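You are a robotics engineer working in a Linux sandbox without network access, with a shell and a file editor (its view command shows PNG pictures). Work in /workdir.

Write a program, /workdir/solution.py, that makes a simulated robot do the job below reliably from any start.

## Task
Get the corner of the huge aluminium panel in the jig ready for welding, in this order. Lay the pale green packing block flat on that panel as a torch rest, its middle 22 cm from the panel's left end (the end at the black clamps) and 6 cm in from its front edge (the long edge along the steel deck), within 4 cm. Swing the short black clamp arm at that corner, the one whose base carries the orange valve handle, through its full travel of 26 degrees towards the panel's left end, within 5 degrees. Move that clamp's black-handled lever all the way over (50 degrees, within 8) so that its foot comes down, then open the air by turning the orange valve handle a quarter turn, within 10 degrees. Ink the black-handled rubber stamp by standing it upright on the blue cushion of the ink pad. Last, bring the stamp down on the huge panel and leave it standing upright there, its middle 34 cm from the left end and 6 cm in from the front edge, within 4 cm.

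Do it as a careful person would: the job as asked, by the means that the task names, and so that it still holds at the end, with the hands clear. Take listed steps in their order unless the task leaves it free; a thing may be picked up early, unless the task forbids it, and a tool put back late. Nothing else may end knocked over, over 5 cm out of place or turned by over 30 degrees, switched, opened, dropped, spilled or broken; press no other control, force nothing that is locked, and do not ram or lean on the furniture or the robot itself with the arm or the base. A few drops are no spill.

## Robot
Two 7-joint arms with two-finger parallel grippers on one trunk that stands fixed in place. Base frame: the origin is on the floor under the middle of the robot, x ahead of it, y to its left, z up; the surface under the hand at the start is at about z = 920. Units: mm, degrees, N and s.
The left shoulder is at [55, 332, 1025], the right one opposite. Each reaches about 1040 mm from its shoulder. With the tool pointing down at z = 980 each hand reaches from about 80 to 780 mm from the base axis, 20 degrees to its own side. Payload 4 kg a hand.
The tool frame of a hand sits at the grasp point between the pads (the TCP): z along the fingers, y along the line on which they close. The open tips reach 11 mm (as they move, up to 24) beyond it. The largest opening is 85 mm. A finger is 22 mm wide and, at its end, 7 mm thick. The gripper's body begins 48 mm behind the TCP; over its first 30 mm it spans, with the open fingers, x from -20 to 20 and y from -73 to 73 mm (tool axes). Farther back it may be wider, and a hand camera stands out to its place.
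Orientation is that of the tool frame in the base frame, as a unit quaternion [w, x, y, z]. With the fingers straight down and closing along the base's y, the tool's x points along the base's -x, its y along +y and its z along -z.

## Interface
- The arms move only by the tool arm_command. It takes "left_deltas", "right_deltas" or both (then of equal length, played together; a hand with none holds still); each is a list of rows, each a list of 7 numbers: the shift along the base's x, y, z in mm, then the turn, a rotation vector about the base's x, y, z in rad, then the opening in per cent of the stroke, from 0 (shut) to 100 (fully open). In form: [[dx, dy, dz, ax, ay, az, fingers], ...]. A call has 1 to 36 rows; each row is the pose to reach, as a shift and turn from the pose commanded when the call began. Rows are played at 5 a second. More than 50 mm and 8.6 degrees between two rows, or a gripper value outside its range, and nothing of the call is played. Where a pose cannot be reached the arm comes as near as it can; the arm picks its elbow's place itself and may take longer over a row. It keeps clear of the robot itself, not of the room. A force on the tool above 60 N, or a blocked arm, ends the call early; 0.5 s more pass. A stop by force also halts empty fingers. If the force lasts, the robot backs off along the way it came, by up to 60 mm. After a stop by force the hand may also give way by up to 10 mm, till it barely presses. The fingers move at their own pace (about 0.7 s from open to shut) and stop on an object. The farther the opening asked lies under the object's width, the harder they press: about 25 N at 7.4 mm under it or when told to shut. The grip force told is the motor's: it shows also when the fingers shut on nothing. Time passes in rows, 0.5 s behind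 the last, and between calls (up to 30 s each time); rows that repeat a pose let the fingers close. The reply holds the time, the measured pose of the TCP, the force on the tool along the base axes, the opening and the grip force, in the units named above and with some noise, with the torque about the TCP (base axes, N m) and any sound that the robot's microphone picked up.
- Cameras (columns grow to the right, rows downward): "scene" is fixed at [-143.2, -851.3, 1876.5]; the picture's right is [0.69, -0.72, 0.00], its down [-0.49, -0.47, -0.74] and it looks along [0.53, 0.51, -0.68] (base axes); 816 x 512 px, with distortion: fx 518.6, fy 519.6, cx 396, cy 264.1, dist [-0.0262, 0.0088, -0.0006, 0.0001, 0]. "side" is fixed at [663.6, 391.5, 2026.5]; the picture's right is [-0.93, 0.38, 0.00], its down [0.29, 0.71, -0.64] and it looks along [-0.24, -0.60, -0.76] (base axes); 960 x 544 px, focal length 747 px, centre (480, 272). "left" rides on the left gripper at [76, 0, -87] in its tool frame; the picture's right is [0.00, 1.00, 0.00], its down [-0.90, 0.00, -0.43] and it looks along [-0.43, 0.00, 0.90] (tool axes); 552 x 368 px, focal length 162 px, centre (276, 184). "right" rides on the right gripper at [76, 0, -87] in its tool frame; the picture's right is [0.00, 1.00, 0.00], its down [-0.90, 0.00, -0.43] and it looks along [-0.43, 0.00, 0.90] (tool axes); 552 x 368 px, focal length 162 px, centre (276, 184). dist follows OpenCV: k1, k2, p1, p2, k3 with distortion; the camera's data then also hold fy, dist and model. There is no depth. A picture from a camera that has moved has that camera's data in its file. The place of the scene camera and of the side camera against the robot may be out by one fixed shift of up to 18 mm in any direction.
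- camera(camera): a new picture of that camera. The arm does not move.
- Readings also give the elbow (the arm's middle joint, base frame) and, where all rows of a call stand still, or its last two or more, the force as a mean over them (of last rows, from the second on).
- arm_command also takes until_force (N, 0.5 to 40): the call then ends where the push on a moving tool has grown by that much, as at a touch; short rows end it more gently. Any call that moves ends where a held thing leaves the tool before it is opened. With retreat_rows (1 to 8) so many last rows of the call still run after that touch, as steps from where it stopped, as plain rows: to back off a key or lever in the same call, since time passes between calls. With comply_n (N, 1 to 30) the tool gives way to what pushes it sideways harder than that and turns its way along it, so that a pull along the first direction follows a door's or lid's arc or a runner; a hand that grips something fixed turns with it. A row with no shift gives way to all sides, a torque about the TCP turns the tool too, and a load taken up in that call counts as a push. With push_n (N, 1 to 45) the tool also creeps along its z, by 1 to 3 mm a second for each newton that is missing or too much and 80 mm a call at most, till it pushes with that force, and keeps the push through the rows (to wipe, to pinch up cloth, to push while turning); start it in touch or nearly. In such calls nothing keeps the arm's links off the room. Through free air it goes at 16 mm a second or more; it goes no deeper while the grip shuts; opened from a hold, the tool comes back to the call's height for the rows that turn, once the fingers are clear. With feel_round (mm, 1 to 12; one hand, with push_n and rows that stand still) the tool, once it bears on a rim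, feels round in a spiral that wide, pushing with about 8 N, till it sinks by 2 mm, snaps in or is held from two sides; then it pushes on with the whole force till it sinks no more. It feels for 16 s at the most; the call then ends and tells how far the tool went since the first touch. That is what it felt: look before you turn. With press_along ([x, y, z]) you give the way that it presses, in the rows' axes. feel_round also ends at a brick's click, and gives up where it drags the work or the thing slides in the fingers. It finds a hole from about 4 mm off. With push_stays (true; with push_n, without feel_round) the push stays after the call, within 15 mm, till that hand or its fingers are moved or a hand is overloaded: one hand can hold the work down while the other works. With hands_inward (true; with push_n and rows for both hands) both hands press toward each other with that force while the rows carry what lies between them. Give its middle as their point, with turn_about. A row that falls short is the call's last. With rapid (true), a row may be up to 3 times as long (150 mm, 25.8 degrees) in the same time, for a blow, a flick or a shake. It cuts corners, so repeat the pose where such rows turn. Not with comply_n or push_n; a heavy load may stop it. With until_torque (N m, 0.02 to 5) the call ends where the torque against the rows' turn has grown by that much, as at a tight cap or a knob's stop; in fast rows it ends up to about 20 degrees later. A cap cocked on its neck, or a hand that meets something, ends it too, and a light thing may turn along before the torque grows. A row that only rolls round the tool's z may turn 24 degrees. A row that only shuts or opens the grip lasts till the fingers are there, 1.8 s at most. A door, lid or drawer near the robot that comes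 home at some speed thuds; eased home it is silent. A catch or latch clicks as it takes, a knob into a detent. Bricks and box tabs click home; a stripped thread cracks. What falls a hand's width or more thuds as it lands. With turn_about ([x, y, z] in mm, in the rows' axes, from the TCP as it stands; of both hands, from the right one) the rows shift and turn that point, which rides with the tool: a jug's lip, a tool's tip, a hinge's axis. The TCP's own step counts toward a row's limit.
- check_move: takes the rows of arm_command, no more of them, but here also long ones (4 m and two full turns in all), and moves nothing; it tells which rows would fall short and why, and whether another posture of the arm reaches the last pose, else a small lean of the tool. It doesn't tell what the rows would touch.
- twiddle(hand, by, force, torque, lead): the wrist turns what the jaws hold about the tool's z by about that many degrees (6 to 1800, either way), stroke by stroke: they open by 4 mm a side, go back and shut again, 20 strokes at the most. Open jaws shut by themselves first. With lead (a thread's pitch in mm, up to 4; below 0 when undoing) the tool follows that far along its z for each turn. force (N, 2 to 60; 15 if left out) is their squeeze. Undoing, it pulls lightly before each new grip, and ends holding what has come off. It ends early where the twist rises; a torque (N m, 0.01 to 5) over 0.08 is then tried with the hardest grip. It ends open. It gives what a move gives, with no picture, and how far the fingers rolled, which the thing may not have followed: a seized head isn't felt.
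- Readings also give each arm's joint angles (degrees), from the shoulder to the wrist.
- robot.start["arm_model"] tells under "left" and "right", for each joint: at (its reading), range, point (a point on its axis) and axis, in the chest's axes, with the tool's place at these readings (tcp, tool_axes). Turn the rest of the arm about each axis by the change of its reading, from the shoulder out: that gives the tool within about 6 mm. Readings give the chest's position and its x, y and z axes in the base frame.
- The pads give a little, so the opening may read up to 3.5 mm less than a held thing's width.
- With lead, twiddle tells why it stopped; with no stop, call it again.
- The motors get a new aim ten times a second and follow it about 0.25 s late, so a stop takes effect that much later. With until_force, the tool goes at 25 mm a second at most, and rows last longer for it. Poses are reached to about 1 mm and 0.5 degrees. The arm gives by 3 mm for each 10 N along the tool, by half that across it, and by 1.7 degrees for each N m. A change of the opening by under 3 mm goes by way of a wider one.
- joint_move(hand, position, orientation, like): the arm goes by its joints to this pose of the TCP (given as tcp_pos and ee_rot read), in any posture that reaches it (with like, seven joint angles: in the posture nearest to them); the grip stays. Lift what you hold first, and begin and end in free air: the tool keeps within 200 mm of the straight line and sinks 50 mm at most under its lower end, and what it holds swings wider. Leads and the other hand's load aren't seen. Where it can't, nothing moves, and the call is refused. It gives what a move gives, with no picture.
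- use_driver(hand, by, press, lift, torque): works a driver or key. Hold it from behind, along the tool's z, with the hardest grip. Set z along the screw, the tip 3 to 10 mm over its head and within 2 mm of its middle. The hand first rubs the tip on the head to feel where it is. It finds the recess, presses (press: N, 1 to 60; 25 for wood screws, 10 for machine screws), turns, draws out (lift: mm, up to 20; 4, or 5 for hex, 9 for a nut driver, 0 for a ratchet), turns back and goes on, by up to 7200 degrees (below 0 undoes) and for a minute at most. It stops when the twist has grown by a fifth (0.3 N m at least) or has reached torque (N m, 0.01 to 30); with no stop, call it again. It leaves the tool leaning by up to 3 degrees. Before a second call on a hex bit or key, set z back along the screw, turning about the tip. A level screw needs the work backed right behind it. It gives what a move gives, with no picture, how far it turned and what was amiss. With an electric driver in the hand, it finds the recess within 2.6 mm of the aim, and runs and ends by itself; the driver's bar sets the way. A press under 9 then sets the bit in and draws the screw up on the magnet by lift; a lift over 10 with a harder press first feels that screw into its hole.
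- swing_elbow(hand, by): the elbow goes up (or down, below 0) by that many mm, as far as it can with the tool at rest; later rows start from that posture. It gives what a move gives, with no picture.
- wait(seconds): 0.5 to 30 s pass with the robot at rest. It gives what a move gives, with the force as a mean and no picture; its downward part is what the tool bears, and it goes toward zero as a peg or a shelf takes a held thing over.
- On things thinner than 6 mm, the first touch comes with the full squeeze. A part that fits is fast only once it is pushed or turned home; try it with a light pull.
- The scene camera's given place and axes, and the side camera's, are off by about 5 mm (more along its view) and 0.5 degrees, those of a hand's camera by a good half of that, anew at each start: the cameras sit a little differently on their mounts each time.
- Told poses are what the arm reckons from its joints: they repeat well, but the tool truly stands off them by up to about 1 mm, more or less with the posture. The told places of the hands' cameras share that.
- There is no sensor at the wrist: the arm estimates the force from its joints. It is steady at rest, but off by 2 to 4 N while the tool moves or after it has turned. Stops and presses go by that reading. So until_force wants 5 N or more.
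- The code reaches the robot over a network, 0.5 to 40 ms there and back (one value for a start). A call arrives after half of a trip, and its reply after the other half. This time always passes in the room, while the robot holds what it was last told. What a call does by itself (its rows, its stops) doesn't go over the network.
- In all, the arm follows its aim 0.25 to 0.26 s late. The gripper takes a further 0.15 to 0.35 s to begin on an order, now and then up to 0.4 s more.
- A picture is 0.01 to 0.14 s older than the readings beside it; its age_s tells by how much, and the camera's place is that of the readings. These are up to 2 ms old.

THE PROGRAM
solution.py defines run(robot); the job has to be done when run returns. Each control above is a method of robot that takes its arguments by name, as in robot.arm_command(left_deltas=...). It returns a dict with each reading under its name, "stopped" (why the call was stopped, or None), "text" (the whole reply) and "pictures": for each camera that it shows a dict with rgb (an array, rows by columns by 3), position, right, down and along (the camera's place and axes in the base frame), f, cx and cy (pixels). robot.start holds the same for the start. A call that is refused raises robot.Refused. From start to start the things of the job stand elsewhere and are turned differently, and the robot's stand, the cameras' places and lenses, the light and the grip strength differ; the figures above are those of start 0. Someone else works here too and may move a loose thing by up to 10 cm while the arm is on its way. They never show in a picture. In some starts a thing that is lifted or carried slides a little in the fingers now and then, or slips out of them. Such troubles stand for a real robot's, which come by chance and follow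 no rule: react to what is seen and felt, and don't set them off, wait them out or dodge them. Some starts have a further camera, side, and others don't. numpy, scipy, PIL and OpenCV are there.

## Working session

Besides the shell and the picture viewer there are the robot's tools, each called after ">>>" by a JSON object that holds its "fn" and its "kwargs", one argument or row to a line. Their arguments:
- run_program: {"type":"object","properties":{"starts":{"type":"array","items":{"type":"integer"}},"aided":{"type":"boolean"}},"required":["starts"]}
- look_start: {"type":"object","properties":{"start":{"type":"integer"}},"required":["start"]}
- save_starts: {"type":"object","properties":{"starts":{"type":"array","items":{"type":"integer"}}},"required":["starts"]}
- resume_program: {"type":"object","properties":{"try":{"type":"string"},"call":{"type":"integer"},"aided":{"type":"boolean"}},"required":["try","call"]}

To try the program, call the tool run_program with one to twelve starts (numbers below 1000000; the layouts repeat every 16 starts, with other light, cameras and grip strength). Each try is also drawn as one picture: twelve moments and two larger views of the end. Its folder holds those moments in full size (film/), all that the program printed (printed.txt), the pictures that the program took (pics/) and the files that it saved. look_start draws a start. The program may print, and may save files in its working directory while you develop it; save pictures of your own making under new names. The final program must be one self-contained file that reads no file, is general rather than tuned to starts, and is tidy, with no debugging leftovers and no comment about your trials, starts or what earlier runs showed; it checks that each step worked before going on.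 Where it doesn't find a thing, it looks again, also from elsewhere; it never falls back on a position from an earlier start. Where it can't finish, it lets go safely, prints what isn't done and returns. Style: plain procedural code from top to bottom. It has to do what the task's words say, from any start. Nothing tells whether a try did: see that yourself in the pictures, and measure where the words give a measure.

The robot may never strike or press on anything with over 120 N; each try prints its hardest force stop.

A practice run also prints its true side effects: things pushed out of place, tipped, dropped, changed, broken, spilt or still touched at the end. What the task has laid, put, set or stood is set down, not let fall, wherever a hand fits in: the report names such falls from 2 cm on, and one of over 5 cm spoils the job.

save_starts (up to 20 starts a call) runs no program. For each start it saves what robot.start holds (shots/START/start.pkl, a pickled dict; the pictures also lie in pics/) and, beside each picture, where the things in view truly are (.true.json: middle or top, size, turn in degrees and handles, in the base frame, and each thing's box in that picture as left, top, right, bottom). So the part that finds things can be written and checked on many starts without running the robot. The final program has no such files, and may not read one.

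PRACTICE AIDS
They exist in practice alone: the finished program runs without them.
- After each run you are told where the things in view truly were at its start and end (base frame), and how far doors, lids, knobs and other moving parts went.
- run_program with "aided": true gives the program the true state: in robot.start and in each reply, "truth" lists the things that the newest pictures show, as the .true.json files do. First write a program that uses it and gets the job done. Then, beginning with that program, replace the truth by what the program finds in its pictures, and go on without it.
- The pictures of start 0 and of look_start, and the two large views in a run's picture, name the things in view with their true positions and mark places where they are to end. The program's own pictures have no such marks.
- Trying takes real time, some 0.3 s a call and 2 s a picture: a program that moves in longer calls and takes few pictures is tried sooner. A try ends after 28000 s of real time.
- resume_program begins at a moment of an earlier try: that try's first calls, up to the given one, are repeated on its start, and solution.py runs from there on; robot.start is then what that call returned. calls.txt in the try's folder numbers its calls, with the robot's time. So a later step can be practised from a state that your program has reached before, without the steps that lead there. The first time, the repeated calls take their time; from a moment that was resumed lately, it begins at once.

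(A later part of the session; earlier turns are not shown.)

View /tmp/v.png

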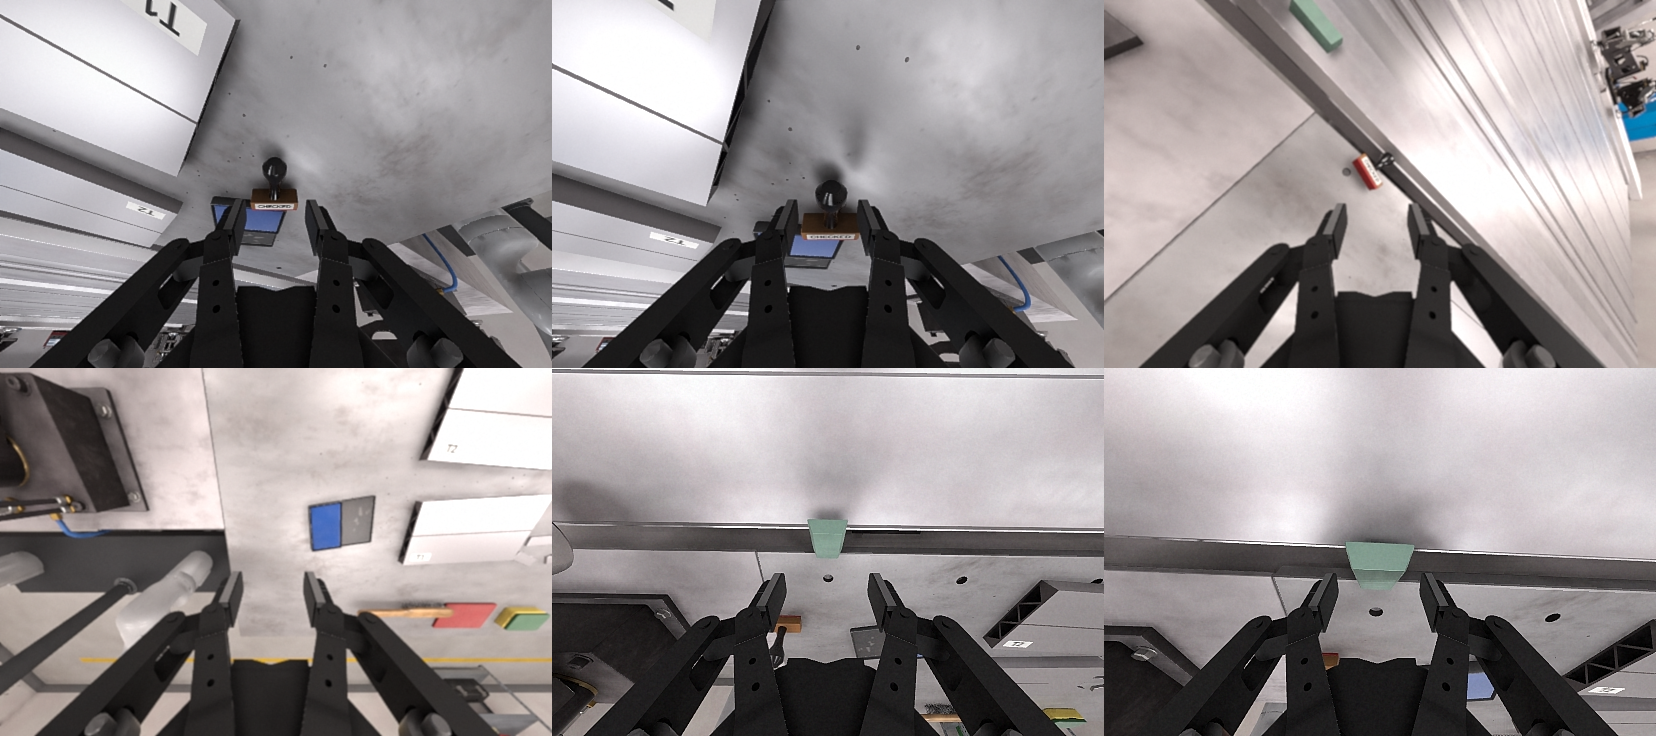

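```bash
cd /workdir && wc -l src/all.py && sed -n 1,420p src/all.py
```

```text
1158 src/all.py
"""Gets the panel's corner ready for welding: block, clamp arm, lever, valve, ink, stamp.

The jig is located in the pictures, and one arm then does all the steps. Every motion is
planned against a simple model of the arm and the jig, and every step is checked by feel
and with the hand's camera. Lengths are in mm; poses are 4 x 4 matrices in the base frame.
"""
from itertools import product
from types import SimpleNamespace

import cv2
import numpy as np
from scipy.ndimage import map_coordinates
from scipy.spatial.transform import Rotation

X, Y, Z = np.eye(3)

# The jig's own frame: origin on the floor under the short clamp's pillar, x towards the
# panel, y towards the long clamp. A bar is (one end, other end, width, height), and may
# add the radius of its upright edges.
DECK_Z = 920                      # top of the deck and of the beam
STRIP_Z = 943                     # top of the panel along its front edge
CARRY_Z = STRIP_Z + 19            # underside of a thing that is carried
PANEL_FRONT, PANEL_LEFT = 225, 0  # x of the panel's front edge, y of its left end
DECK_MIDDLE = (-30, -420, DECK_Z)  # of its part beside the clamp
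DECK_FRONT = (90, -340, DECK_Z)    # a place on it that the hand gets at from any side
WORK_AREA = ((-330, 450), (-820, -150))  # x and y between which loose things are looked for
BLOCK_GOAL = (PANEL_FRONT + 60, PANEL_LEFT - 220, STRIP_Z)
STAMP_GOAL = (PANEL_FRONT + 60, PANEL_LEFT - 340, STRIP_Z)
SURFACE_BARS = [
    ((-3000, 0, 720), (3000, 0, 720), 6000, 400),       # the level of deck and beam
    ((225, -1540, 903), (2300, -1540, 903), 2910, 80),  # the panel's raised parts
]
FIXED_BARS = [
    ((-45, -2000, 915), (-45, -695, 915), 390, 56),     # test pieces on the deck
    ((-405, -1250, 925), (-405, -570, 925), 120, 76),   # brush and pads on the deck
    ((0, -135, 920), (0, 305, 920), 200, 44),           # base plate
    ((0, -108, 970), (0, 270, 970), 178, 100),          # base
    ((-47, 0, 1100), (47, 0, 1100), 94, 190, 47),       # short clamp's pillar
    ((-80, -80, 1100), (-10, -30, 1100), 36, 190),      # its hoses
    ((-90, 19, 1066), (-60, 19, 1066), 32, 112),        # valve body
    ((9, 121, 1100), (9, 215, 1100), 94, 190, 47),      # long clamp's pillar
    ((2, 160, 1110), (2, 330, 1110), 126, 200),         # its hoses
    ((9, 168, 1065), (9, 940, 1065), 86, 170),          # long clamp's arm
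    ((9, 535, 1200), (9, 800, 1200), 130, 160),         # its cylinder
    ((45, 755, 1240), (45, 815, 1240), 28, 166),        # its lever
]
# Lines that run through black and through light parts of the jig.
DARK_LINES = [((x, -90, 1000), (x, 250, 1000)) for x in (-70, 70)] + [
    ((-70, -90, 950), (70, -90, 950)), ((0, 0, 1030), (0, 0, 1160)), ((9, 168, 1030), (9, 168, 1160)),
    ((9, 230, 1110), (9, 880, 1110)), ((60, -33, 1110), (240, -131, 1110))]
LIGHT_LINES = [((x, -250, 920), (x, 900, 920)) for x in (-125, 160)] + [
    ((-120, -170, 920), (160, -170, 920)), ((-300, -400, 920), (150, -400, 920)),
    ((290, -250, 943), (290, -650, 943)), ((-80, 350, 920), (-80, 900, 920))]
# Sharp edges of the jig, each with the direction of its lighter side.
JIG_EDGES = [
    ((-100, -138, 920), (100, -138, 920), -Y), ((-88, -109, 932), (88, -109, 932), -Y),
    ((-100, -138, 920), (-100, 305, 920), -X), ((100, -138, 920), (100, 305, 920), X),
    ((-145, -300, 920), (-145, 100, 920), X), ((185, -700, 920), (185, -100, 920), -X),
    ((230, -700, 943), (230, -100, 943), X), ((-400, -302, 920), (-145, -302, 920), -Y),
    ((-145, -303, 920), (185, -303, 920), -Y), ((-145, -299, 920), (185, -299, 920), Y)]
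# The short clamp arm, in its own frame: x along the arm from the pillar.
ARM_HEADING = -28.6
ARM_PUSH_POINTS = [(262, -50, 1108), (292, -50, 1098)]
ARM_BARS = [
    ((0, 0, 1132), (137, 0, 1132), 102, 204),           # cheeks
    ((120, 0, 1198), (200, 0, 1155), 86, 62),           # piston rod and links
    ((130, 0, 1096), (276, 0, 1096), 96, 102),          # body and nose
    ((262, 0, 1138), (324, 0, 1072), 84, 38),           # tip of the nose
    ((-18, 0, 1265), (131, 0, 1217), 66, 78),           # air cylinder
    ((35, 45, 1220), (100, 45, 1220), 60, 150),         # its hoses
    ((244, 0, 1022), (320, 0, 1022), 76, 72),           # foot
]
# The lever, in its own frame: origin on its axle, axes as the arm's while it is up.
LEVER_PIVOT = (199.5, -35.8, 1163)
KNOB_NECK, KNOB_BALL = (41, 0, 61), (59, 0, 103)
LEVER_BARS = [((5, 0, 5), KNOB_NECK, 12, 12), (KNOB_NECK, KNOB_BALL, 17, 17), ((49, 0, 80), (63, 0, 115), 25, 25)]
# The valve handle, in its own frame: origin on its spindle, x along the handle.
VALVE_PIVOT = (-74, 19, 1112)
VALVE_BARS = [((0, 0, 0), (66, 0, 0), 19, 9)]

# How each moving part is worked: its travel and how far to feel for its end stop (degrees), the straight
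# way in to it, the opening on that way and while moving it, its handle's width, the push that it may take.
PARTS = {
    "arm": SimpleNamespace(travel=26, beyond=4, way_in=45, opening=0, gap=0, width=0, push=22),
    "lever": SimpleNamespace(travel=50, beyond=7, way_in=55, opening=50, gap=0, width=24, push=18),
    "valve": SimpleNamespace(travel=90, beyond=12, way_in=35, opening=42, gap=22, width=19, push=15),
}

# Loose things, each in its own frame: origin in the middle of its underside, x along it. The bars
# enclose it. It looks like its slabs (colour, length, width, bottom, top) and balls (colour, height,
# radius); a halo stands for the lighter ground round a black knob. A rest is a way to lie: its pose
# on level ground, the degrees after which it looks alike, its likelihood, and its centre of mass
# followed by the points that bear it.
UPRIGHT = SimpleNamespace(pose=np.eye(4), period=180, belief=1.0,
                          feet=[(0, 0, 0), (-28, -12, 0), (-28, 12, 0), (28, -12, 0), (28, 12, 0)])
TOPPLED = SimpleNamespace(pose=np.array([(1, 0, 0, 0), (0, 0, -1, 0), (0, 1, 0, 13), (0, 0, 0, 1)]), period=360,
                          belief=0.97, feet=[(0, 0, 30), (-28, 0, 10), (28, 0, 10), (0, 0, 60)])
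THINGS = {
    "pad": SimpleNamespace(
        rests=[UPRIGHT], bars=[((-55, 0, 8), (55, 0, 8), 216, 16)], slabs=[("blue", 102, 64, 12, 14)], balls=[]),
    "block": SimpleNamespace(
        rests=[UPRIGHT], bars=[((-36, 0, 8), (36, 0, 8), 40, 16)],
        slabs=[("green", 71, 39, 0, 4), ("green", 68, 34, 4, 10), ("green", 65, 29, 10, 16)], balls=[]),
    "stamp": SimpleNamespace(
        rests=[UPRIGHT, TOPPLED], bars=[((-31, 0, 11), (31, 0, 11), 28, 22), ((-17, 0, 50), (17, 0, 50), 34, 56)],
        slabs=[("red", 58, 22, 0, 4), ("wood", 61, 25, 3, 18), ("label", 54, 26, 4, 17)],
        balls=[("black", 23, 6), ("black", 34, 6), ("black", 46, 8), ("black", 61, 14), ("halo", 61, 20)]),
}
BLOCK_TOP, STAMP_KNOB, CUSHION_TOP = 16, 60, 14  # heights above the underside
NARROWEST_HOLD = 24                              # at a smaller opening, block or stamp has slipped out
# Hue, its spread and saturation.
COLOURS = {"green": (153, 25, 0.16), "wood": (28, 9, 0.45), "red": (358, 12, 0.55), "blue": (222, 12, 0.45),
           "orange": (12, 7, 0.6)}

# The robot: its mast and head as bars, its hand as balls (x, y, z, radius) in the tool frame.
TRUNK_BARS = [((-87, 0, 1100), (-23, 0, 1100), 64, 800), ((-125, 0, 1545), (75, 0, 1545), 230, 170)]
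HAND_BALLS = [(0, 0, z, 42) for z in (-110, -140, -175, -210, -245, -280)] + [
    (0, -22, -72, 26), (0, 22, -72, 26), (0, -48, -88, 23), (0, 48, -88, 23),
    (-42, 0, -95, 20), (-42, 0, -118, 20), (80, 0, -98, 28), (55, 0, -120, 18),
    (60, -28, -162, 28), (60, 28, -162, 28)]
CAMERA_MOUNT = (76, 0, -87)
# The forearm as balls: share of the way from elbow to wrist, offset along the elbow's axis, radius.
FOREARM_BALLS = [(0, -15, 50), (0, 35, 50), (0.15, 25, 50), (0.3, 15, 49)] + [
    (share, 0, 47) for share in (0.44, 0.54, 0.64, 0.74, 0.85)]
FULL_GAP = 85.0
LEAST_ROOM, PLENTY_OF_ROOM = 5, 25
BLOCKED = 2000                    # cost of a motion that can't be made


# ---------------------------------------------------------------- geometry

def unit(v):
    return v / np.linalg.norm(v, axis=-1, keepdims=True)


def shift(steps):
    poses = np.tile(np.eye(4), np.shape(steps)[:-1] + (1, 1))
    poses[..., :3, 3] = steps
    return poses


def spin(vectors):
    poses = shift(np.zeros(np.shape(vectors)))
    matrices = Rotation.from_rotvec(np.reshape(vectors, (-1, 3))).as_matrix()
    poses[..., :3, :3] = matrices.reshape(np.shape(vectors) + (3,))
    return poses


def turn(axis, degrees):
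    return spin(np.multiply.outer(np.radians(degrees), axis))


def apply(poses, points):
    """Points (n, 3) carried by one pose or by an array of poses."""
    return np.asarray(points) @ np.swapaxes(poses[..., :3, :3], -1, -2) + poses[..., None, :3, 3]


def place(pose, point):
    return pose[:3, :3] @ point + pose[:3, 3]


def heading(poses):
    return np.degrees(np.arctan2(poses[..., 1, 0], poses[..., 0, 0]))


def wrap(angle, period=360):
    return (angle + period / 2) % period - period / 2


def difference(a, b):
    """Shift and rotation vector, in base axes, from the poses a to the poses b."""
    matrices = b[..., :3, :3] @ np.swapaxes(a[..., :3, :3], -1, -2)
    vectors = Rotation.from_matrix(matrices.reshape(-1, 3, 3)).as_rotvec()
    return b[..., :3, 3] - a[..., :3, 3], vectors.reshape(matrices.shape[:-1])


def moved(poses, steps, vectors):
    """Poses after a shift and a rotation, both in base axes."""
    origins = poses[..., :3, 3]
    return shift(origins + steps) @ spin(vectors) @ shift(-origins) @ poses


def between(a, b, shares):
    steps, vectors = difference(a, b)
    shares = np.asarray(shares)[..., None]
    return moved(a, shares * steps, shares * vectors)


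def apart(a, b, radius=230):
    """Length of the way between poses; a turn counts as the arc that it makes at that radius."""
    steps, vectors = difference(a, b)
    return np.hypot(np.linalg.norm(steps, axis=-1), radius * np.linalg.norm(vectors, axis=-1))


def subdivided(path, longest):
    """The poses of a path after its first, with more between them where a leg is too long."""
    return np.concatenate([between(a, b, np.linspace(0, 1, int(apart(a, b, 60) / longest) + 2)[1:])
                           for a, b in zip(path, path[1:])])


# ---------------------------------------------------------------- model of the room

def hinge_pose(cell, part, angle=None):
    """Frame of a moving part, that many degrees into its travel (default: as last seen)."""
    angle = cell.angles[part] if angle is None else angle
    if part == "arm":
        return cell.jig @ turn(Z, ARM_HEADING + angle)
    if part == "lever":
        return hinge_pose(cell, "arm") @ shift(LEVER_PIVOT) @ turn(Y, angle)
    return cell.jig @ shift(VALVE_PIVOT) @ turn(Z, 90 + angle)


def box_of(pose, one_end, other_end, width, height, radius=0):
    """A bar as (middle, axes, half sizes, radius of its upright edges) in the base frame."""
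    a, b = apply(pose, [one_end, other_end])
    along = unit(b - a)
    across = unit(np.cross(pose[:3, 2], along))
    axes = np.column_stack([along, across, np.cross(along, across)])
    return (a + b) / 2, axes, np.array([np.linalg.norm(b - a), width, height]) / 2, radius


def obstacles(cell, without=(), **angles):
    """Boxes round all that the arm must miss, with moving parts at the given angles."""
    state = SimpleNamespace(jig=cell.jig, angles={**cell.angles, **angles})
    groups = {"surfaces": (cell.jig, SURFACE_BARS), "fixed": (cell.jig, FIXED_BARS),
              "arm": (hinge_pose(state, "arm"), ARM_BARS),
              "lever": (hinge_pose(state, "lever"), LEVER_BARS),
              "valve": (hinge_pose(state, "valve"), VALVE_BARS),
              "robot": (np.eye(4), TRUNK_BARS + idle_arm_bars(cell))}
    groups.update({name: (pose, THINGS[name].bars) for name, pose in cell.things.items()})
    return [box_of(pose, *bar) for name, (pose, bars) in groups.items() if name not in without for bar in bars]


def stage_of(cell, gap, held=(), touched=(), **angles):
    """The opening at some point of a motion, and what the hand and the fingers must miss there."""
    return SimpleNamespace(gap=gap, boxes=obstacles(cell, held, **angles),
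                           finger_boxes=obstacles(cell, held + touched, **angles))


def idle_arm_bars(cell):
    hand = "left" if cell.hand == "right" else "right"
    tool, points, _ = forward(cell.arms[hand], joints(cell, hand)[None])
    shoulder, elbow, wrist = points[0, [1, 3, 5]]
    return [(shoulder, elbow, 150, 150), (elbow, wrist, 150, 150),
            (place(tool[0], -370 * Z), place(tool[0], 30 * Z), 200, 200)]


def clearance(balls, boxes):
    """Least distance of balls (..., n, 4) from boxes with slightly rounded edges."""
    flat = np.ascontiguousarray(balls.reshape(-1, 4).T, dtype=np.float32)
    least = np.full(flat.shape[1], np.inf, np.float32)
    for middle, axes, half, radius in boxes:
        rounding = min(10.0, float(half.min()))
        corner = max(radius - rounding, 0)
        out = np.abs(np.float32(axes.T) @ flat[:3] - np.float32(middle @ axes)[:, None])
        out = np.maximum(out - np.float32(half - rounding - (corner, corner, 0))[:, None], 0) ** 2
        aside = np.maximum(np.sqrt(out[0] + out[1]) - corner, 0) ** 2
        least = np.minimum(least, np.sqrt(aside + out[2]) - rounding)
    return (least - flat[3]).reshape(balls.shape[:-1]).min(-1)


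# ---------------------------------------------------------------- model of the arm

def read_arm(start, hand):
    model = start["arm_model"][hand]
    chest = shift(start["chest position"])
    chest[:3, :3] = np.transpose(start["chest axes"])
    tool = shift(model["tcp"])
    tool[:3, :3] = Rotation.from_matrix(np.transpose(model["tool_axes"])).as_matrix()
    low, high = np.radians(model["range"]).T
    return SimpleNamespace(at=np.radians(model["at"]), low=low, high=high, tool=chest @ tool,
                           points=apply(chest, model["point"]),
                           axes=unit(np.array(model["axis"]) @ chest[:3, :3].T))


def forward(arm, q):
    """Tool poses, joint points and joint axes for the postures q (n, 7)."""
    pose = np.tile(np.eye(4), (len(q), 1, 1))
    points, axes = np.zeros((2, len(q), 7, 3))
    for j, (point, axis) in enumerate(zip(arm.points, arm.axes)):
        points[:, j] = pose[:, :3, :3] @ point + pose[:, :3, 3]
        axes[:, j] = pose[:, :3, :3] @ axis
        twist = np.zeros((4, 4))
        twist[:3] = np.column_stack([np.cross(np.eye(3), axis), np.cross(point, axis)])
        angle = (q[:, j] - arm.at[j])[:, None, None]
        pose = pose @ (np.eye(4) + np.sin(angle) * twist + (1 - np.cos(angle)) * (twist @ twist))
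    return pose @ arm.tool, points, axes


def inverse(arm, targets, q, twists):
    """Postures that the arm takes from q for target poses close by, and which of them got there.
    The twists, where they aren't nan, are angles for the upper arm's own joint, which swings the elbow."""
    steering = np.outer(np.isfinite(twists), (0, 0, 0.1, 0, 0, 0, 0))
    for _ in range(3):
        tool, points, axes = forward(arm, q)
        steps, vectors = difference(tool, targets)
        error = np.column_stack([steps / 300, vectors, steering[:, 2] * np.nan_to_num(twists - q[:, 2])])
        jacobian = np.dstack([np.cross(axes, tool[:, None, :3, 3] - points) / 300, axes, steering])
        square = np.swapaxes(jacobian, 1, 2) @ jacobian + 2e-4 * np.eye(7)
        change = (jacobian @ np.linalg.solve(square, error[..., None]))[..., 0]
        q = q + change / np.maximum(1, np.abs(change).max(1, keepdims=True) / 0.6)
    return q, np.linalg.norm(error[:, :6], axis=1) < 0.005


def tip_reach(gap):
    """How far the fingertips stand beyond the TCP at this opening."""
    return 24.4 - 13.4 * (max(gap - 10, 0) / 75) ** 2.2


def carried_balls(poses, balls):
    balls = np.array(balls, float)
    middles = apply(poses, balls[:, :3])
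    return np.concatenate([middles, np.broadcast_to(balls[:, 3:], middles.shape[:-1] + (1,))], -1)


def finger_balls(gap):
    shape = [(x, 4, back, 7) for x, back in product((-5, 5), (5, 18, 31))] + [(0, 9, 46, 15), (0, 17, 62, 20)]
    return [(x, side * (gap / 2 + out), tip_reach(gap) - back, radius)
            for side in (-1, 1) for x, out, back, radius in shape]


def hand_room(poses, stage):
    """Clearance of the hand and of the fingers, as (..., 2)."""
    return np.stack([clearance(carried_balls(poses, HAND_BALLS), stage.boxes),
                     clearance(carried_balls(poses, finger_balls(stage.gap)), stage.finger_boxes) + 3], -1)


def arm_room(arm, q, stage):
    """Clearance of the arm's links, and on a like scale the travel left to its joints, as (n, 2)."""
    tool, points, axes = forward(arm, q)
    shoulder, elbow, wrist = points[:, 1], points[:, 3], points[:, 5]
    links = [(shoulder + s * (elbow - shoulder), 54) for s in (0.3, 0.45, 0.6, 0.73, 0.86)]
    links += [(elbow + s * (wrist - elbow) + out * axes[:, 3], radius) for s, out, radius in FOREARM_BALLS]
    links += [(wrist + out * axes[:, 5], 45) for out in (-20, 20)]
    balls = np.stack([np.column_stack([p, np.full(len(q), radius)]) for p, radius in links], 1)
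    hand = apply(tool, [(0, 0, 0), (30, 0, -110)])
    own = np.linalg.norm(points[:, :3, None] - hand[:, None], axis=-1).min((1, 2)) - 150
    left = np.degrees(np.minimum(q - arm.low, arm.high - q)) * (1, 2, 1, 1.2, 1, 2, 1.2)
    return np.column_stack([0.6 * np.minimum(clearance(balls, stage.boxes), own), left.min(1)])


# ---------------------------------------------------------------- planning

def grips(rolls, pitches, tip_gap=None):
    """Tool poses that come down a frame's z onto its origin, rolled about z and pitched about
    the closing line. With tip_gap the fingertips' lowest edge is at the origin, else the pads."""
    roll, pitch = np.transpose(list(product(rolls, pitches)))
    contact = 6 * Z if tip_gap is None else tip_reach(tip_gap) * Z - np.outer(11 * np.sign(pitch), X)
    return turn(Z, roll) @ turn(Y, 180 + pitch) @ shift(-contact)


def lean(poses):
    """Degrees by which tool poses lean from pointing straight down."""
    return np.degrees(np.arccos(np.clip(-poses[..., 2, 2], -1, 1)))


def tightness(rooms):
    """Cost of having only so much room: none with plenty, prohibitive below the least."""
    lack = np.maximum(PLENTY_OF_ROOM - rooms, 0) / (PLENTY_OF_ROOM - LEAST_ROOM)
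    return (30 * lack ** 2 + BLOCKED * lack * (lack > 1)).sum(-1)


def bowed_routes(here, goals, bows, rolls):
    """Smooth ways from here to each goal pose. Each has three bows, a shift and a turn apiece,
    along it, and may add a full roll of the tool in order to go round the other way."""
    s = np.linspace(0, 1, 25)[1:]
    weights = np.column_stack([4 * s * (1 - s) ** 3, 6 * s ** 2 * (1 - s) ** 2, 4 * s ** 3 * (1 - s)])
    offsets = weights @ bows * np.minimum(apart(here, goals) / 250, 1)[:, None, None]
    routes = moved(between(here, goals[:, None], s), 200 * offsets[..., :3], 0.3 * offsets[..., 3:])
    return routes @ turn(Z, np.outer(rolls, s))


def rate_motions(cell, routes, twists, air, paths, stages):
    """Costs of going along each route, to end it with that twist of the upper arm, and of then
    following its path; and the postures on the way."""
    arm, here = cell.arms[cell.hand], tool_pose(cell)
    postures = [np.tile(joints(cell), (len(routes), 1))]
    # A route keeps extra room, except where it leaves a tight place or enters one.
    doubt = cell.doubt * np.array([1, 1, 0.6, 0])
    room_now = np.append(hand_room(here, air), arm_room(arm, postures[0][:1], air)) - doubt
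    leaving = 0.15 * apart(here, routes)[..., None] + np.minimum(room_now - LEAST_ROOM - 2, 0)
    entering = 0.15 * apart(routes, routes[:, -1:])[..., None]
    extra = doubt + np.minimum(np.minimum(leaving, entering), (12, 12, 6, 0))
    rooms, stages = [], [air] * routes.shape[1] + stages
    twisting = [*np.linspace(postures[0][:, 2], twists, routes.shape[1] + 1)[1:]] + [twists + np.nan] * paths.shape[1]
    for poses, twist, stage in zip(np.hstack([routes, paths]).swapaxes(0, 1), twisting, stages):
        q, reached = inverse(arm, poses, postures[-1], twist)
        postures.append(q)
        rooms.append(np.minimum(arm_room(arm, q, stage), np.where(reached, np.inf, 0)[:, None]))
    on_route, on_path = np.split(np.stack(rooms, 1), [routes.shape[1]], 1)
    route_costs, path_costs = (tight.max(1) + 2 * tight.mean(1) for tight in (
        tightness(np.dstack([hand_room(routes, air), on_route]) - extra), tightness(on_path)))
    route_costs += 0.02 * apart(routes[:, :-1], routes[:, 1:]).sum(1) + 25 * np.isfinite(twists)
    return route_costs, path_costs + (postures[-1][:, ::2] ** 2).sum(1), np.stack(postures[1:], 1)


def choose_motion(cell, paths, costs, stages, held=()):
    """Picks, from the tool paths (n, k, 4, 4) with their k stages, the best that the arm can get
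    to and follow. Returns the route to its start, the postures on the way and the path, or None."""
    arm, random = cell.arms[cell.hand], cell.random
    wrists = apply(paths @ np.linalg.inv(arm.tool), arm.points[[5]])
    span = np.linalg.norm(arm.points[[3, 5]] - arm.points[[1, 3]], axis=1).sum()
    costs = costs + BLOCKED * (np.linalg.norm(wrists - arm.points[1], axis=-1).max((1, 2)) > span)
    for k, stage in enumerate(stages):
        costs[costs < BLOCKED] += tightness(hand_room(paths[costs < BLOCKED, k], stage))
    order = np.argsort(costs)[:np.sum(costs < BLOCKED)]
    if not len(order):
        return None

    # Each round keeps ten motions, the best in all and those best on their path, and adds variations of them.
    count, air = 150, stage_of(cell, finger_gap(cell), held)
    index, rolls, bows = np.full(count, order[0]), np.zeros(count), np.zeros((count, 3, 6))
    twists, varied = np.full(count, np.nan), np.arange(count) >= 10
    for round_number in range(60):
        chances = (0.3, 0.3, 0.2) if round_number else (1, 1, 0)
        redrawn = varied & (random.random((count, 3)) < chances).T
        index = np.where(redrawn[0], order[((len(order) + 1) ** random.random(count)).astype(int) - 1], index)
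        rolls = np.where(redrawn[1], random.choice((0, 0, 360, -360), count), rolls)
        twists = np.where(redrawn[2], random.choice((np.nan, -1.6, -0.8, 0, 0.8, 1.6), count), twists)
        spread = varied * random.random(count) ** 2
```

```bash
cd /workdir && sed -n 420,800p src/all.py
```

```text
        spread = varied * random.random(count) ** 2
        bows += random.normal(size=bows.shape) * spread[:, None, None]
        twists += random.normal(size=count) * spread * 0.4
        routes = bowed_routes(tool_pose(cell), paths[index, 0], bows, rolls)
        route_costs, path_costs, postures = rate_motions(cell, routes, twists, air, paths[index], stages)
        total = route_costs + path_costs + costs[index]
        parents = np.tile([*np.argsort(total)[:6], *np.argsort(total - 0.98 * route_costs)[:4]], count // 10)
        index, rolls, twists, bows = (x[parents] for x in (index, rolls, twists, bows))
        hopeless = round_number > 15 and path_costs.min() > 3 * BLOCKED
        if hopeless or total.min() < costs.min() + 10 + 6 * round_number:
            break
    cell.debug = (round_number, round(costs.min()), round(costs[index[0]]), round(total.min()), twists[0].round(2))
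    if total.min() >= BLOCKED:
        return None
    return SimpleNamespace(route=routes[parents[0]], postures=postures[parents[0]], path=paths[index[0]],
                           steers_elbow=np.isfinite(twists[0]))


# ---------------------------------------------------------------- moving

def joints(cell, hand=None):
    return np.radians(cell.readings[f"{hand or cell.hand}_joint angles"])


def finger_gap(cell):
    return cell.readings[f"{cell.hand}_finger_gap"]


def tool_force(cell):
    return np.array(cell.readings[f"{cell.hand}_wrist_force"])


def tool_pose(cell):
    pose = shift(cell.readings[f"{cell.hand}_tcp_pos"])
    pose[:3, :3] = Rotation.from_quat(np.roll(cell.readings[f"{cell.hand}_ee_rot"], -1)).as_matrix()
    return pose


def play(cell, poses, gap, **options):
    """Plays tool poses as rows. Returns why the robot stopped early, or None."""
    for first in range(0, len(poses), 36):
        steps, vectors = difference(tool_pose(cell), np.array(poses[first:first + 36]))
        rows = np.column_stack([steps, vectors, np.full(len(steps), np.clip(100 * gap / FULL_GAP, 0, 100))])
        cell.readings.update(cell.robot.arm_command(**{f"{cell.hand}_deltas": rows.tolist()}, **options))
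        if cell.readings["stopped"]:
            break
    return cell.readings["stopped"]


def glide(cell, path, gap, speed=100, **options):
    """Moves the tool through the poses of path at about that many mm a second, easing in and out."""
    path = np.array([tool_pose(cell), *path])
    marks = np.concatenate([[0], np.cumsum(apart(path[:-1], path[1:]) + 1e-6)])
    shares = np.linspace(0, 1, int(marks[-1] / speed * 5) + 3)[1:]
    shares -= 0.4 * np.sin(2 * np.pi * shares) / (2 * np.pi)
    spots = np.interp(shares * marks[-1], marks, np.arange(len(path)))
    legs = np.minimum(spots.astype(int), len(path) - 2)
    return play(cell, between(path[legs], path[legs + 1], spots - legs), gap, **options)


def set_fingers(cell, gap):
    if abs(finger_gap(cell) - gap) > 1:
        play(cell, [tool_pose(cell)] * 5, gap)


def take_posture(cell, pose, posture):
    """Moves the arm by its joints to a pose close by. Returns why the robot stopped early, or None."""
    cell.readings.update(cell.robot.joint_move(
        hand=cell.hand, position=pose[:3, 3].tolist(), like=np.degrees(posture).tolist(),
        orientation=np.roll(Rotation.from_matrix(pose[:3, :3]).as_quat(), 1).tolist()))
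    return cell.readings["stopped"]


def reach(cell, paths, costs, stages):
    """Takes the empty hand to the start of the best of these paths. Returns that path, or None."""
    for _ in range(6):
        motion = choose_motion(cell, paths, costs, stages)
        if motion is None:
            return None
        route, postures = motion.route, motion.postures
        parts = 8 if motion.steers_elbow else 1 + int(apart(route[:-1], route[1:]).sum() / 250)
        for part in np.array_split(np.arange(len(route)), parts):
            if motion.steers_elbow:
                stopped = take_posture(cell, route[part[-1]], postures[part[-1]])
            else:
                stopped = glide(cell, route[part], finger_gap(cell), 120)
            if stopped or np.abs(joints(cell) - postures[part[-1]]).max() > 0.2:
                break
        else:
            set_fingers(cell, stages[0].gap)
            return motion.path
    return None


# ---------------------------------------------------------------- seeing

def prepare(camera, data):
    """A picture with its colour cast and brightness evened out, and its camera's geometry."""
    rgb = cv2.GaussianBlur(np.float32(data["rgb"]), (0, 0), 0.7)
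    grey = rgb.mean(2)
    low, high = np.percentile(grey, (50, 85))
    white = np.median(rgb[(grey >= low) & (grey <= high)], 0) + 1
    hue, saturation, value = cv2.split(cv2.cvtColor(rgb / white, cv2.COLOR_RGB2HSV))
    lens = np.array([[data["f"], 0, data["cx"] - 0.5], [0, data.get("fy") or data["f"], data["cy"] - 0.5], Z])
    down, right = (np.indices(grey.shape) - lens[[1, 0], 2, None, None]) / data["f"]
    own_fingers = (camera in ("left", "right")) & (down > 0.08) & (np.abs(right) < 0.6 + down)
    return SimpleNamespace(
        hue=hue, saturation=saturation, value=value, open_view=~own_fingers, lens=lens,
        distortion=np.zeros(5) if data.get("dist") is None else np.array(data["dist"], float),
        position=np.array(data["position"], float), axes=np.array([data["right"], data["down"], data["along"]]))


def look(cell, camera=None):
    camera = camera or cell.hand
    picture = prepare(camera, cell.robot.camera(camera=camera)["pictures"][camera])
    picture.position += cell.mount_errors[camera] @ picture.axes
    return picture


def ramp(values, low, high):
    return np.clip((values - low) / (high - low), 0, 1)


def coloured(picture, colour):
    """For each pixel, from 0 to 1, how clearly it has that colour."""
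    hue, spread, saturation = COLOURS[colour]
    return (ramp(np.abs(wrap(picture.hue - hue)), 1.5 * spread, spread) * ramp(picture.value, 0.12, 0.25)
            * ramp(picture.saturation, 0.3 * saturation, 0.7 * saturation))


def sample(picture, layer, points, outside=0):
    """Values of a layer of the picture where it shows the points (..., 3)."""
    x, y, depth = np.moveaxis((points - picture.position) @ picture.axes.T, -1, 0)
    x, y = np.where(depth > 10, np.array([x, y]) / np.maximum(depth, 10), 3).clip(-3, 3)
    k1, k2, p1, p2, k3 = picture.distortion
    r2 = np.minimum(x * x + y * y, 2)
    scale = 1 + r2 * (k1 + r2 * (k2 + r2 * k3)) + 2 * (p1 * y + p2 * x)
    (fx, _, cx), (_, fy, cy) = picture.lens[:2]
    pixels = [cy + fy * (scale * y + p1 * r2), cx + fx * (scale * x + p2 * r2)]
    return map_coordinates(np.float32(layer), pixels, order=1, cval=outside)


def rays(picture, pixels):
    """Directions, in the base frame, in which the pixels (n, 2) look."""
    flat = cv2.undistortPoints(np.float64(pixels).reshape(-1, 1, 2), picture.lens, picture.distortion)
    return unit(np.column_stack([flat[:, 0], np.ones(len(flat))]) @ picture.axes)


def points_on(lines, spacing):
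    return np.concatenate([np.linspace(a, b, int(np.linalg.norm(np.subtract(a, b)) / spacing) + 2) for a, b in lines])


def mount_error(picture, earlier, tool):
    """How far a hand's camera sits off its stated place, in its own axes, judged by the open
    fingertips against the lighter background of two of its pictures."""
    shade, outlines, error = np.log(np.maximum(picture.value, earlier.value) + 0.1), [], np.zeros(3)
    for margin in (-1, 1):
        x, inner, outer, z = 10 + margin, FULL_GAP / 2 - margin, FULL_GAP / 2 + 7 + margin, 10 + margin
        corners = np.array([(x, outer, -4), (x, outer, z), (x, inner, z), (-x, inner, z), (-x, inner, -22)])
        outline = np.vstack(np.linspace(corners[:-1], corners[1:], 10))
        outlines.append(apply(tool, np.vstack([outline, outline * (1, -1, 1)])))
    for step in (1, 0.2):
        errors = error + step * np.array(list(product(range(-10, 11), repeat=3)))
        inside, outside = (sample(picture, shade, points - (errors @ picture.axes)[:, None]) for points in outlines)
        contrast = np.tanh(outside - inside).clip(0).mean(1)
        error = errors[np.argmax(contrast - errors ** 2 @ (1e-3, 1e-3, 3e-4))]
    return error


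def best_nearby(score, poses, step, steps, turns=(0,)):
    """The pose that scores best on a level grid round the given poses, and its score."""
    grid = [(step * i, step * j, 0) for i, j in product(range(-steps, steps + 1), repeat=2)]
    trials = moved(np.reshape(poses, (-1, 1, 1, 4, 4)), np.array(grid)[:, None], np.outer(np.radians(turns), Z))
    trials = trials.reshape(-1, 4, 4)
    scores = np.concatenate([score(some) for some in np.array_split(trials, len(trials) // 1000 + 1)])
    return trials[scores.argmax()], scores.max()


def main_heading(pictures):
    """The heading, to within quarter turns, that most level straight edges in the pictures have."""
    normals = [np.zeros((0, 3))]
    for picture in pictures:
        lines = cv2.createLineSegmentDetector().detect(np.uint8(np.clip(180 * picture.value, 0, 255)))[0]
        if lines is not None:
            ends = lines.reshape(-1, 2, 2)
            columns, rows = ends.mean(1).astype(int).T
            normals.append(np.cross(rays(picture, ends[:, 0]), rays(picture, ends[:, 1]))[picture.open_view[rows, columns]]
                           * picture.lens[0, 0])
    normals = np.concatenate(normals)
    trials = np.arange(-45, 45, 0.05)
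    misses = wrap(np.degrees(np.arctan2(normals[:, 1], normals[:, 0])) - trials[:, None], 90)
    return trials[np.argmax(np.exp(-misses ** 2) @ np.abs(normals[:, 2]) ** 1.5)]


def jig_roughly(pictures):
    """The jig's frame from where the pictures show its black clamps on light ground, and a score."""
    dark, light = points_on(DARK_LINES, 50), points_on(LIGHT_LINES, 100)
    handle = [np.add(VALVE_PIVOT, 40 * Y)]
    layers = [((ramp(p.value, 0.75, 0.45) - 0.5) * p.open_view,
               cv2.blur(cv2.dilate(coloured(p, "orange"), np.ones((13, 13))), (13, 13))) for p in pictures]

    def score(poses):
        return sum(sample(p, darkness, apply(poses, dark)).mean(1) - sample(p, darkness, apply(poses, light)).mean(1)
                   + 0.3 * sample(p, orange, apply(poses, handle))[:, 0] for p, (darkness, orange) in zip(pictures, layers))

    pose, _ = best_nearby(score, turn(Z, main_heading(pictures)), 30, 30, (0, 90, 180, 270))
    return best_nearby(score, pose, 5, 10)


def jig_exactly(picture, rough):
    """The jig's frame from the edges of beam, panel and clamp base in a close picture, and a score."""
    shade = np.log(picture.value + 0.1)
    darker = np.concatenate([points_on([line], 12) - 2 * towards for *line, towards in JIG_EDGES])
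    lighter = np.concatenate([points_on([line], 12) + 2 * towards for *line, towards in JIG_EDGES])
    crosswise = darker[:, 0] == lighter[:, 0]

    def score(poses):
        a, b = (sample(picture, np.where(picture.open_view, shade, np.nan), apply(poses, side), np.nan)
                for side in (darker, lighter))
        contrast = np.nan_to_num(np.tanh(3 * (b - a)))
        return np.sqrt(contrast[:, crosswise].sum(1).clip(0) * contrast[:, ~crosswise].sum(1).clip(0))

    pose = rough @ turn(Z, np.clip(wrap(main_heading([picture]) - heading(rough), 90), -2, 2))
    pose, _ = best_nearby(score, pose, 2, 30)
    return best_nearby(score, pose, 0.5, 4)


def seen_from(frame, points):
    return (points - frame[:3, 3]) @ frame[:3, :3]


def ground_height(cell, name, points):
    """Height of what a thing would rest on at the points (..., 3)."""
    heights = np.where(seen_from(cell.jig, points)[..., 0] > PANEL_FRONT, STRIP_Z, DECK_Z)
    if name != "pad" and "pad" in cell.things:
        heights += CUSHION_TOP * np.all(np.abs(seen_from(cell.things["pad"], points)[..., :2]) < (55, 36), -1)
    return heights


def settled(cell, name, rest, poses):
    """Poses of a thing on the floor, each raised and tipped so that it rests on what is there."""
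    feet = apply(poses, rest.feet)
    heights = ground_height(cell, name, feet)
    places = (feet[:, 1:] - poses[:, None, :3, 3]) * (1, 1, 0) + Z
    planes = (np.linalg.pinv(places) @ np.maximum(heights[:, 1:], heights[:, :1])[..., None])[..., 0]
    return moved(poses, planes * Z, np.cross(planes, Z))


def parts_met(kind, poses, eye, directions):
    """For each pose of a thing and each line of sight, the number of the part that it meets
    first: 0 for none, then the slabs, then the balls."""
    axes = np.float32(poses[:, :3, :3].transpose(2, 0, 1))
    eye = np.float32((axes * (eye - poses[:, :3, 3])).sum(2, keepdims=True))
    directions = axes @ np.float32(directions.T) + 1e-9
    meetings = []
    for _, length, width, bottom, top in kind.slabs:
        a, b = ((np.float32(corner)[:, None, None] - eye) / directions
                for corner in ((-length / 2, -width / 2, bottom), (length / 2, width / 2, top)))
        depth = np.minimum(a, b).max(0)
        meetings.append((depth, depth < np.maximum(a, b).min(0)))
    for colour, height, radius in kind.balls:
        middle = np.float32(height * Z)[:, None, None] - eye
        depth = (middle * directions).sum(0)
        meetings.append((depth + 1000 * (colour == "halo"), (middle ** 2).sum(0) - depth ** 2 < radius ** 2))
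    parts, nearest = np.zeros(directions.shape[1:], np.int8), np.float32(np.inf)
    for number, (depth, met) in enumerate(meetings, 1):
        met &= depth < nearest
        parts[met], nearest = number, np.where(met, depth, nearest)
    return parts


def fit_thing(cell, name, picture, layers, point):
    """The pose near a point in which a thing overlaps best with its colours in the picture, and that overlap."""
    kind, ray, numbers = THINGS[name], unit(point - picture.position), np.arange(1500)
    across = unit(np.cross(ray, picture.axes[1]))
    disc = np.sqrt(numbers / 1500) * [np.cos(2.4 * numbers), np.sin(2.4 * numbers)]
    points = point + 85 * disc.T @ [across, np.cross(ray, across)]
    shown = {colour: sample(picture, layer, points) for colour, layer in layers.items()}
    seen = np.minimum(sum(shown.values()), 1)
    matt = cv2.morphologyEx(picture.value, cv2.MORPH_OPEN, np.ones((3, 3)))
    dark = sample(picture, ramp(matt, 0.6, 0.4), points, 0.7) * (1 - seen)
    # Black or wood may be a finger or the stamp in front of the thing, and hardly counts against a pose.
    if name == "stamp":
        hidden = dark * sample(picture, ~picture.open_view, points, 1)
    else:
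        hidden = np.maximum(dark, sample(picture, coloured(picture, "wood"), points))
    # What a line of sight adds to the overlap and to the whole, by the colour of the part that it meets.
    shares = {colour: (values, (1 - seen) * (1 - 0.8 * hidden)) for colour, values in shown.items()}
    shares.update(label=(seen, 0 * seen), black=(0.5 * (seen + dark), 0.5 * (1 - seen)),
                  halo=(0.4 * (1 - seen - dark), 0.4 * (1 - seen)))
    common, whole = np.stack([np.zeros((2, 1500))] + [shares[part[0]] for part in kind.slabs + kind.balls], 1)

    def overlap(poses):
        resting = settled(cell, name, rest, poses)
        met = parts_met(kind, resting, picture.position, unit(points - picture.position)), numbers
        belief = rest.belief - 0.15 * np.linalg.norm(difference(poses, resting)[1], axis=1)
        return belief * common[met].sum(1) / (1 + seen.sum() + whole[met].sum(1))

    fits = []
    for rest in kind.rests:
        pose, _ = best_nearby(overlap, shift([*point[:2], 0]) @ rest.pose, 7, 4, range(0, rest.period, 15))
        pose, _ = best_nearby(overlap, pose, 2.5, 3, range(-12, 13, 4))
        pose, score = best_nearby(overlap, pose, 0.8, 2, range(-3, 4))
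        fits.append((settled(cell, name, rest, pose[None])[0], score))
    fit_thing.debug, fit_thing.fits = [round(float(f[1]), 2) for f in fits], fits
    return max(fits, key=lambda fit: fit[1])


def spot(cell, name, picture, least=0.6):
    """Notes where the picture shows a loose thing at rest. Tells whether it shows it that clearly."""
    layers = {colour: coloured(picture, colour) for colour, *_ in THINGS[name].slabs if colour in COLOURS}
    _, _, sizes, middles = cv2.connectedComponentsWithStats(np.uint8(sum(layers.values()) > 0.5))
    best, best_score = None, least
    for blob in 1 + np.argsort(-sizes[1:, cv2.CC_STAT_AREA])[:30]:
        ray, point = rays(picture, middles[blob])[0], place(cell.jig, DECK_MIDDLE)
        for _ in range(2):
            distance = (ground_height(cell, name, point) + 12 - picture.position[2]) / min(ray[2], -0.01)
            point = picture.position + distance * ray
        area = sizes[blob, cv2.CC_STAT_AREA] * (distance / picture.lens[0, 0]) ** 2
        if area > 60 and all(low < at < high for at, (low, high) in zip(seen_from(cell.jig, point), WORK_AREA)):
            pose, score = fit_thing(cell, name, picture, layers, point)
            # A grazing view, or one past the fingers, deserves less trust.
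            score *= ramp(-ray[2], 0, 0.6) * (0.85 + 0.15 * sample(picture, picture.open_view, point[None])[0])
            if score > best_score:
                best, best_score = pose, score
                cell.fit = score
    if best is not None:
        cell.things[name] = best
    return best is not None


def see(cell, name):
    """Looks for a thing with the hand's camera, and notes the others where they show clearly."""
    picture = look(cell)
    found = {other: spot(cell, other, picture, 0.6 if other == name else 0.76) for other in THINGS}
    return found[name]


def see_from_afar(cell, name):
    """Looks for a thing with the fixed cameras, which place it only roughly."""
    cameras = [camera for camera in ("scene", "side") if camera in cell.robot.start["pictures"]]
    return any(spot(cell, name, look(cell, camera)) for camera in cameras)


def see_valve(cell):
    """Notes how far the hand's camera shows the orange handle turned, and shifts the jig's frame
    sideways to match it. Tells whether the handle is seen."""
    picture, shut = look(cell), hinge_pose(cell, "valve", 0)
    orange = coloured(picture, "orange")
    inside, outside = (np.array([(a, -y, 4), (b, -y, 4), (b, y, 4), (a, y, 4)])
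                       for a, b, y in ((19, 63, 7), (14, 68, 11)))
    inside, outside = (points_on(zip(corners, np.roll(corners, 1, 0)), 3) for corners in (inside, outside))

    def score(poses):
        return (sample(picture, orange, apply(poses, inside)).mean(1)
                - sample(picture, orange, apply(poses, outside)).mean(1))

    pose, _ = best_nearby(score, shut, 2, 8, range(-12, 103, 3))
    pose, fit = best_nearby(score, pose, 0.5, 5, range(-4, 5))
    if fit > 0.5:
        cell.angles["valve"] = np.clip(wrap(heading(pose) - heading(shut)), 0, PARTS["valve"].travel)
        cell.jig = shift(-seen_from(pose, shut[:3, 3])[1] * pose[:3, 1]) @ cell.jig
    return fit > 0.5

# ---------------------------------------------------------------- finding

def hover(cell, point, height=360):
    """Takes the hand's camera over a point, with the wide side of its picture along the panel's edge."""
    views = grips(range(0, 360, 15), range(-45, 46, 15))
    costs = 0.4 * lean(views) + 0.3 * np.abs(wrap(heading(views), 180))
    poses = shift(point) @ turn(Z, heading(cell.jig)) @ views @ shift(-height * Z - CAMERA_MOUNT)
    return reach(cell, poses[:, None], costs, [stage_of(cell, finger_gap(cell))]) is not None


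def find_jig(cell):
    """Locates the jig, first roughly, then from close by, and picks the hand that is nearer the deck."""
    pictures = {camera: prepare(camera, data) for camera, data in cell.robot.start["pictures"].items()}
    for offset in ((0, 0, 0), (50, 30, 0), (-50, -40, 0), (80, -60, 0)):
        cell.jig, score = jig_roughly(pictures.values())
        if score > 0.6:
            point = place(cell.jig, np.add(DECK_MIDDLE, offset))
```

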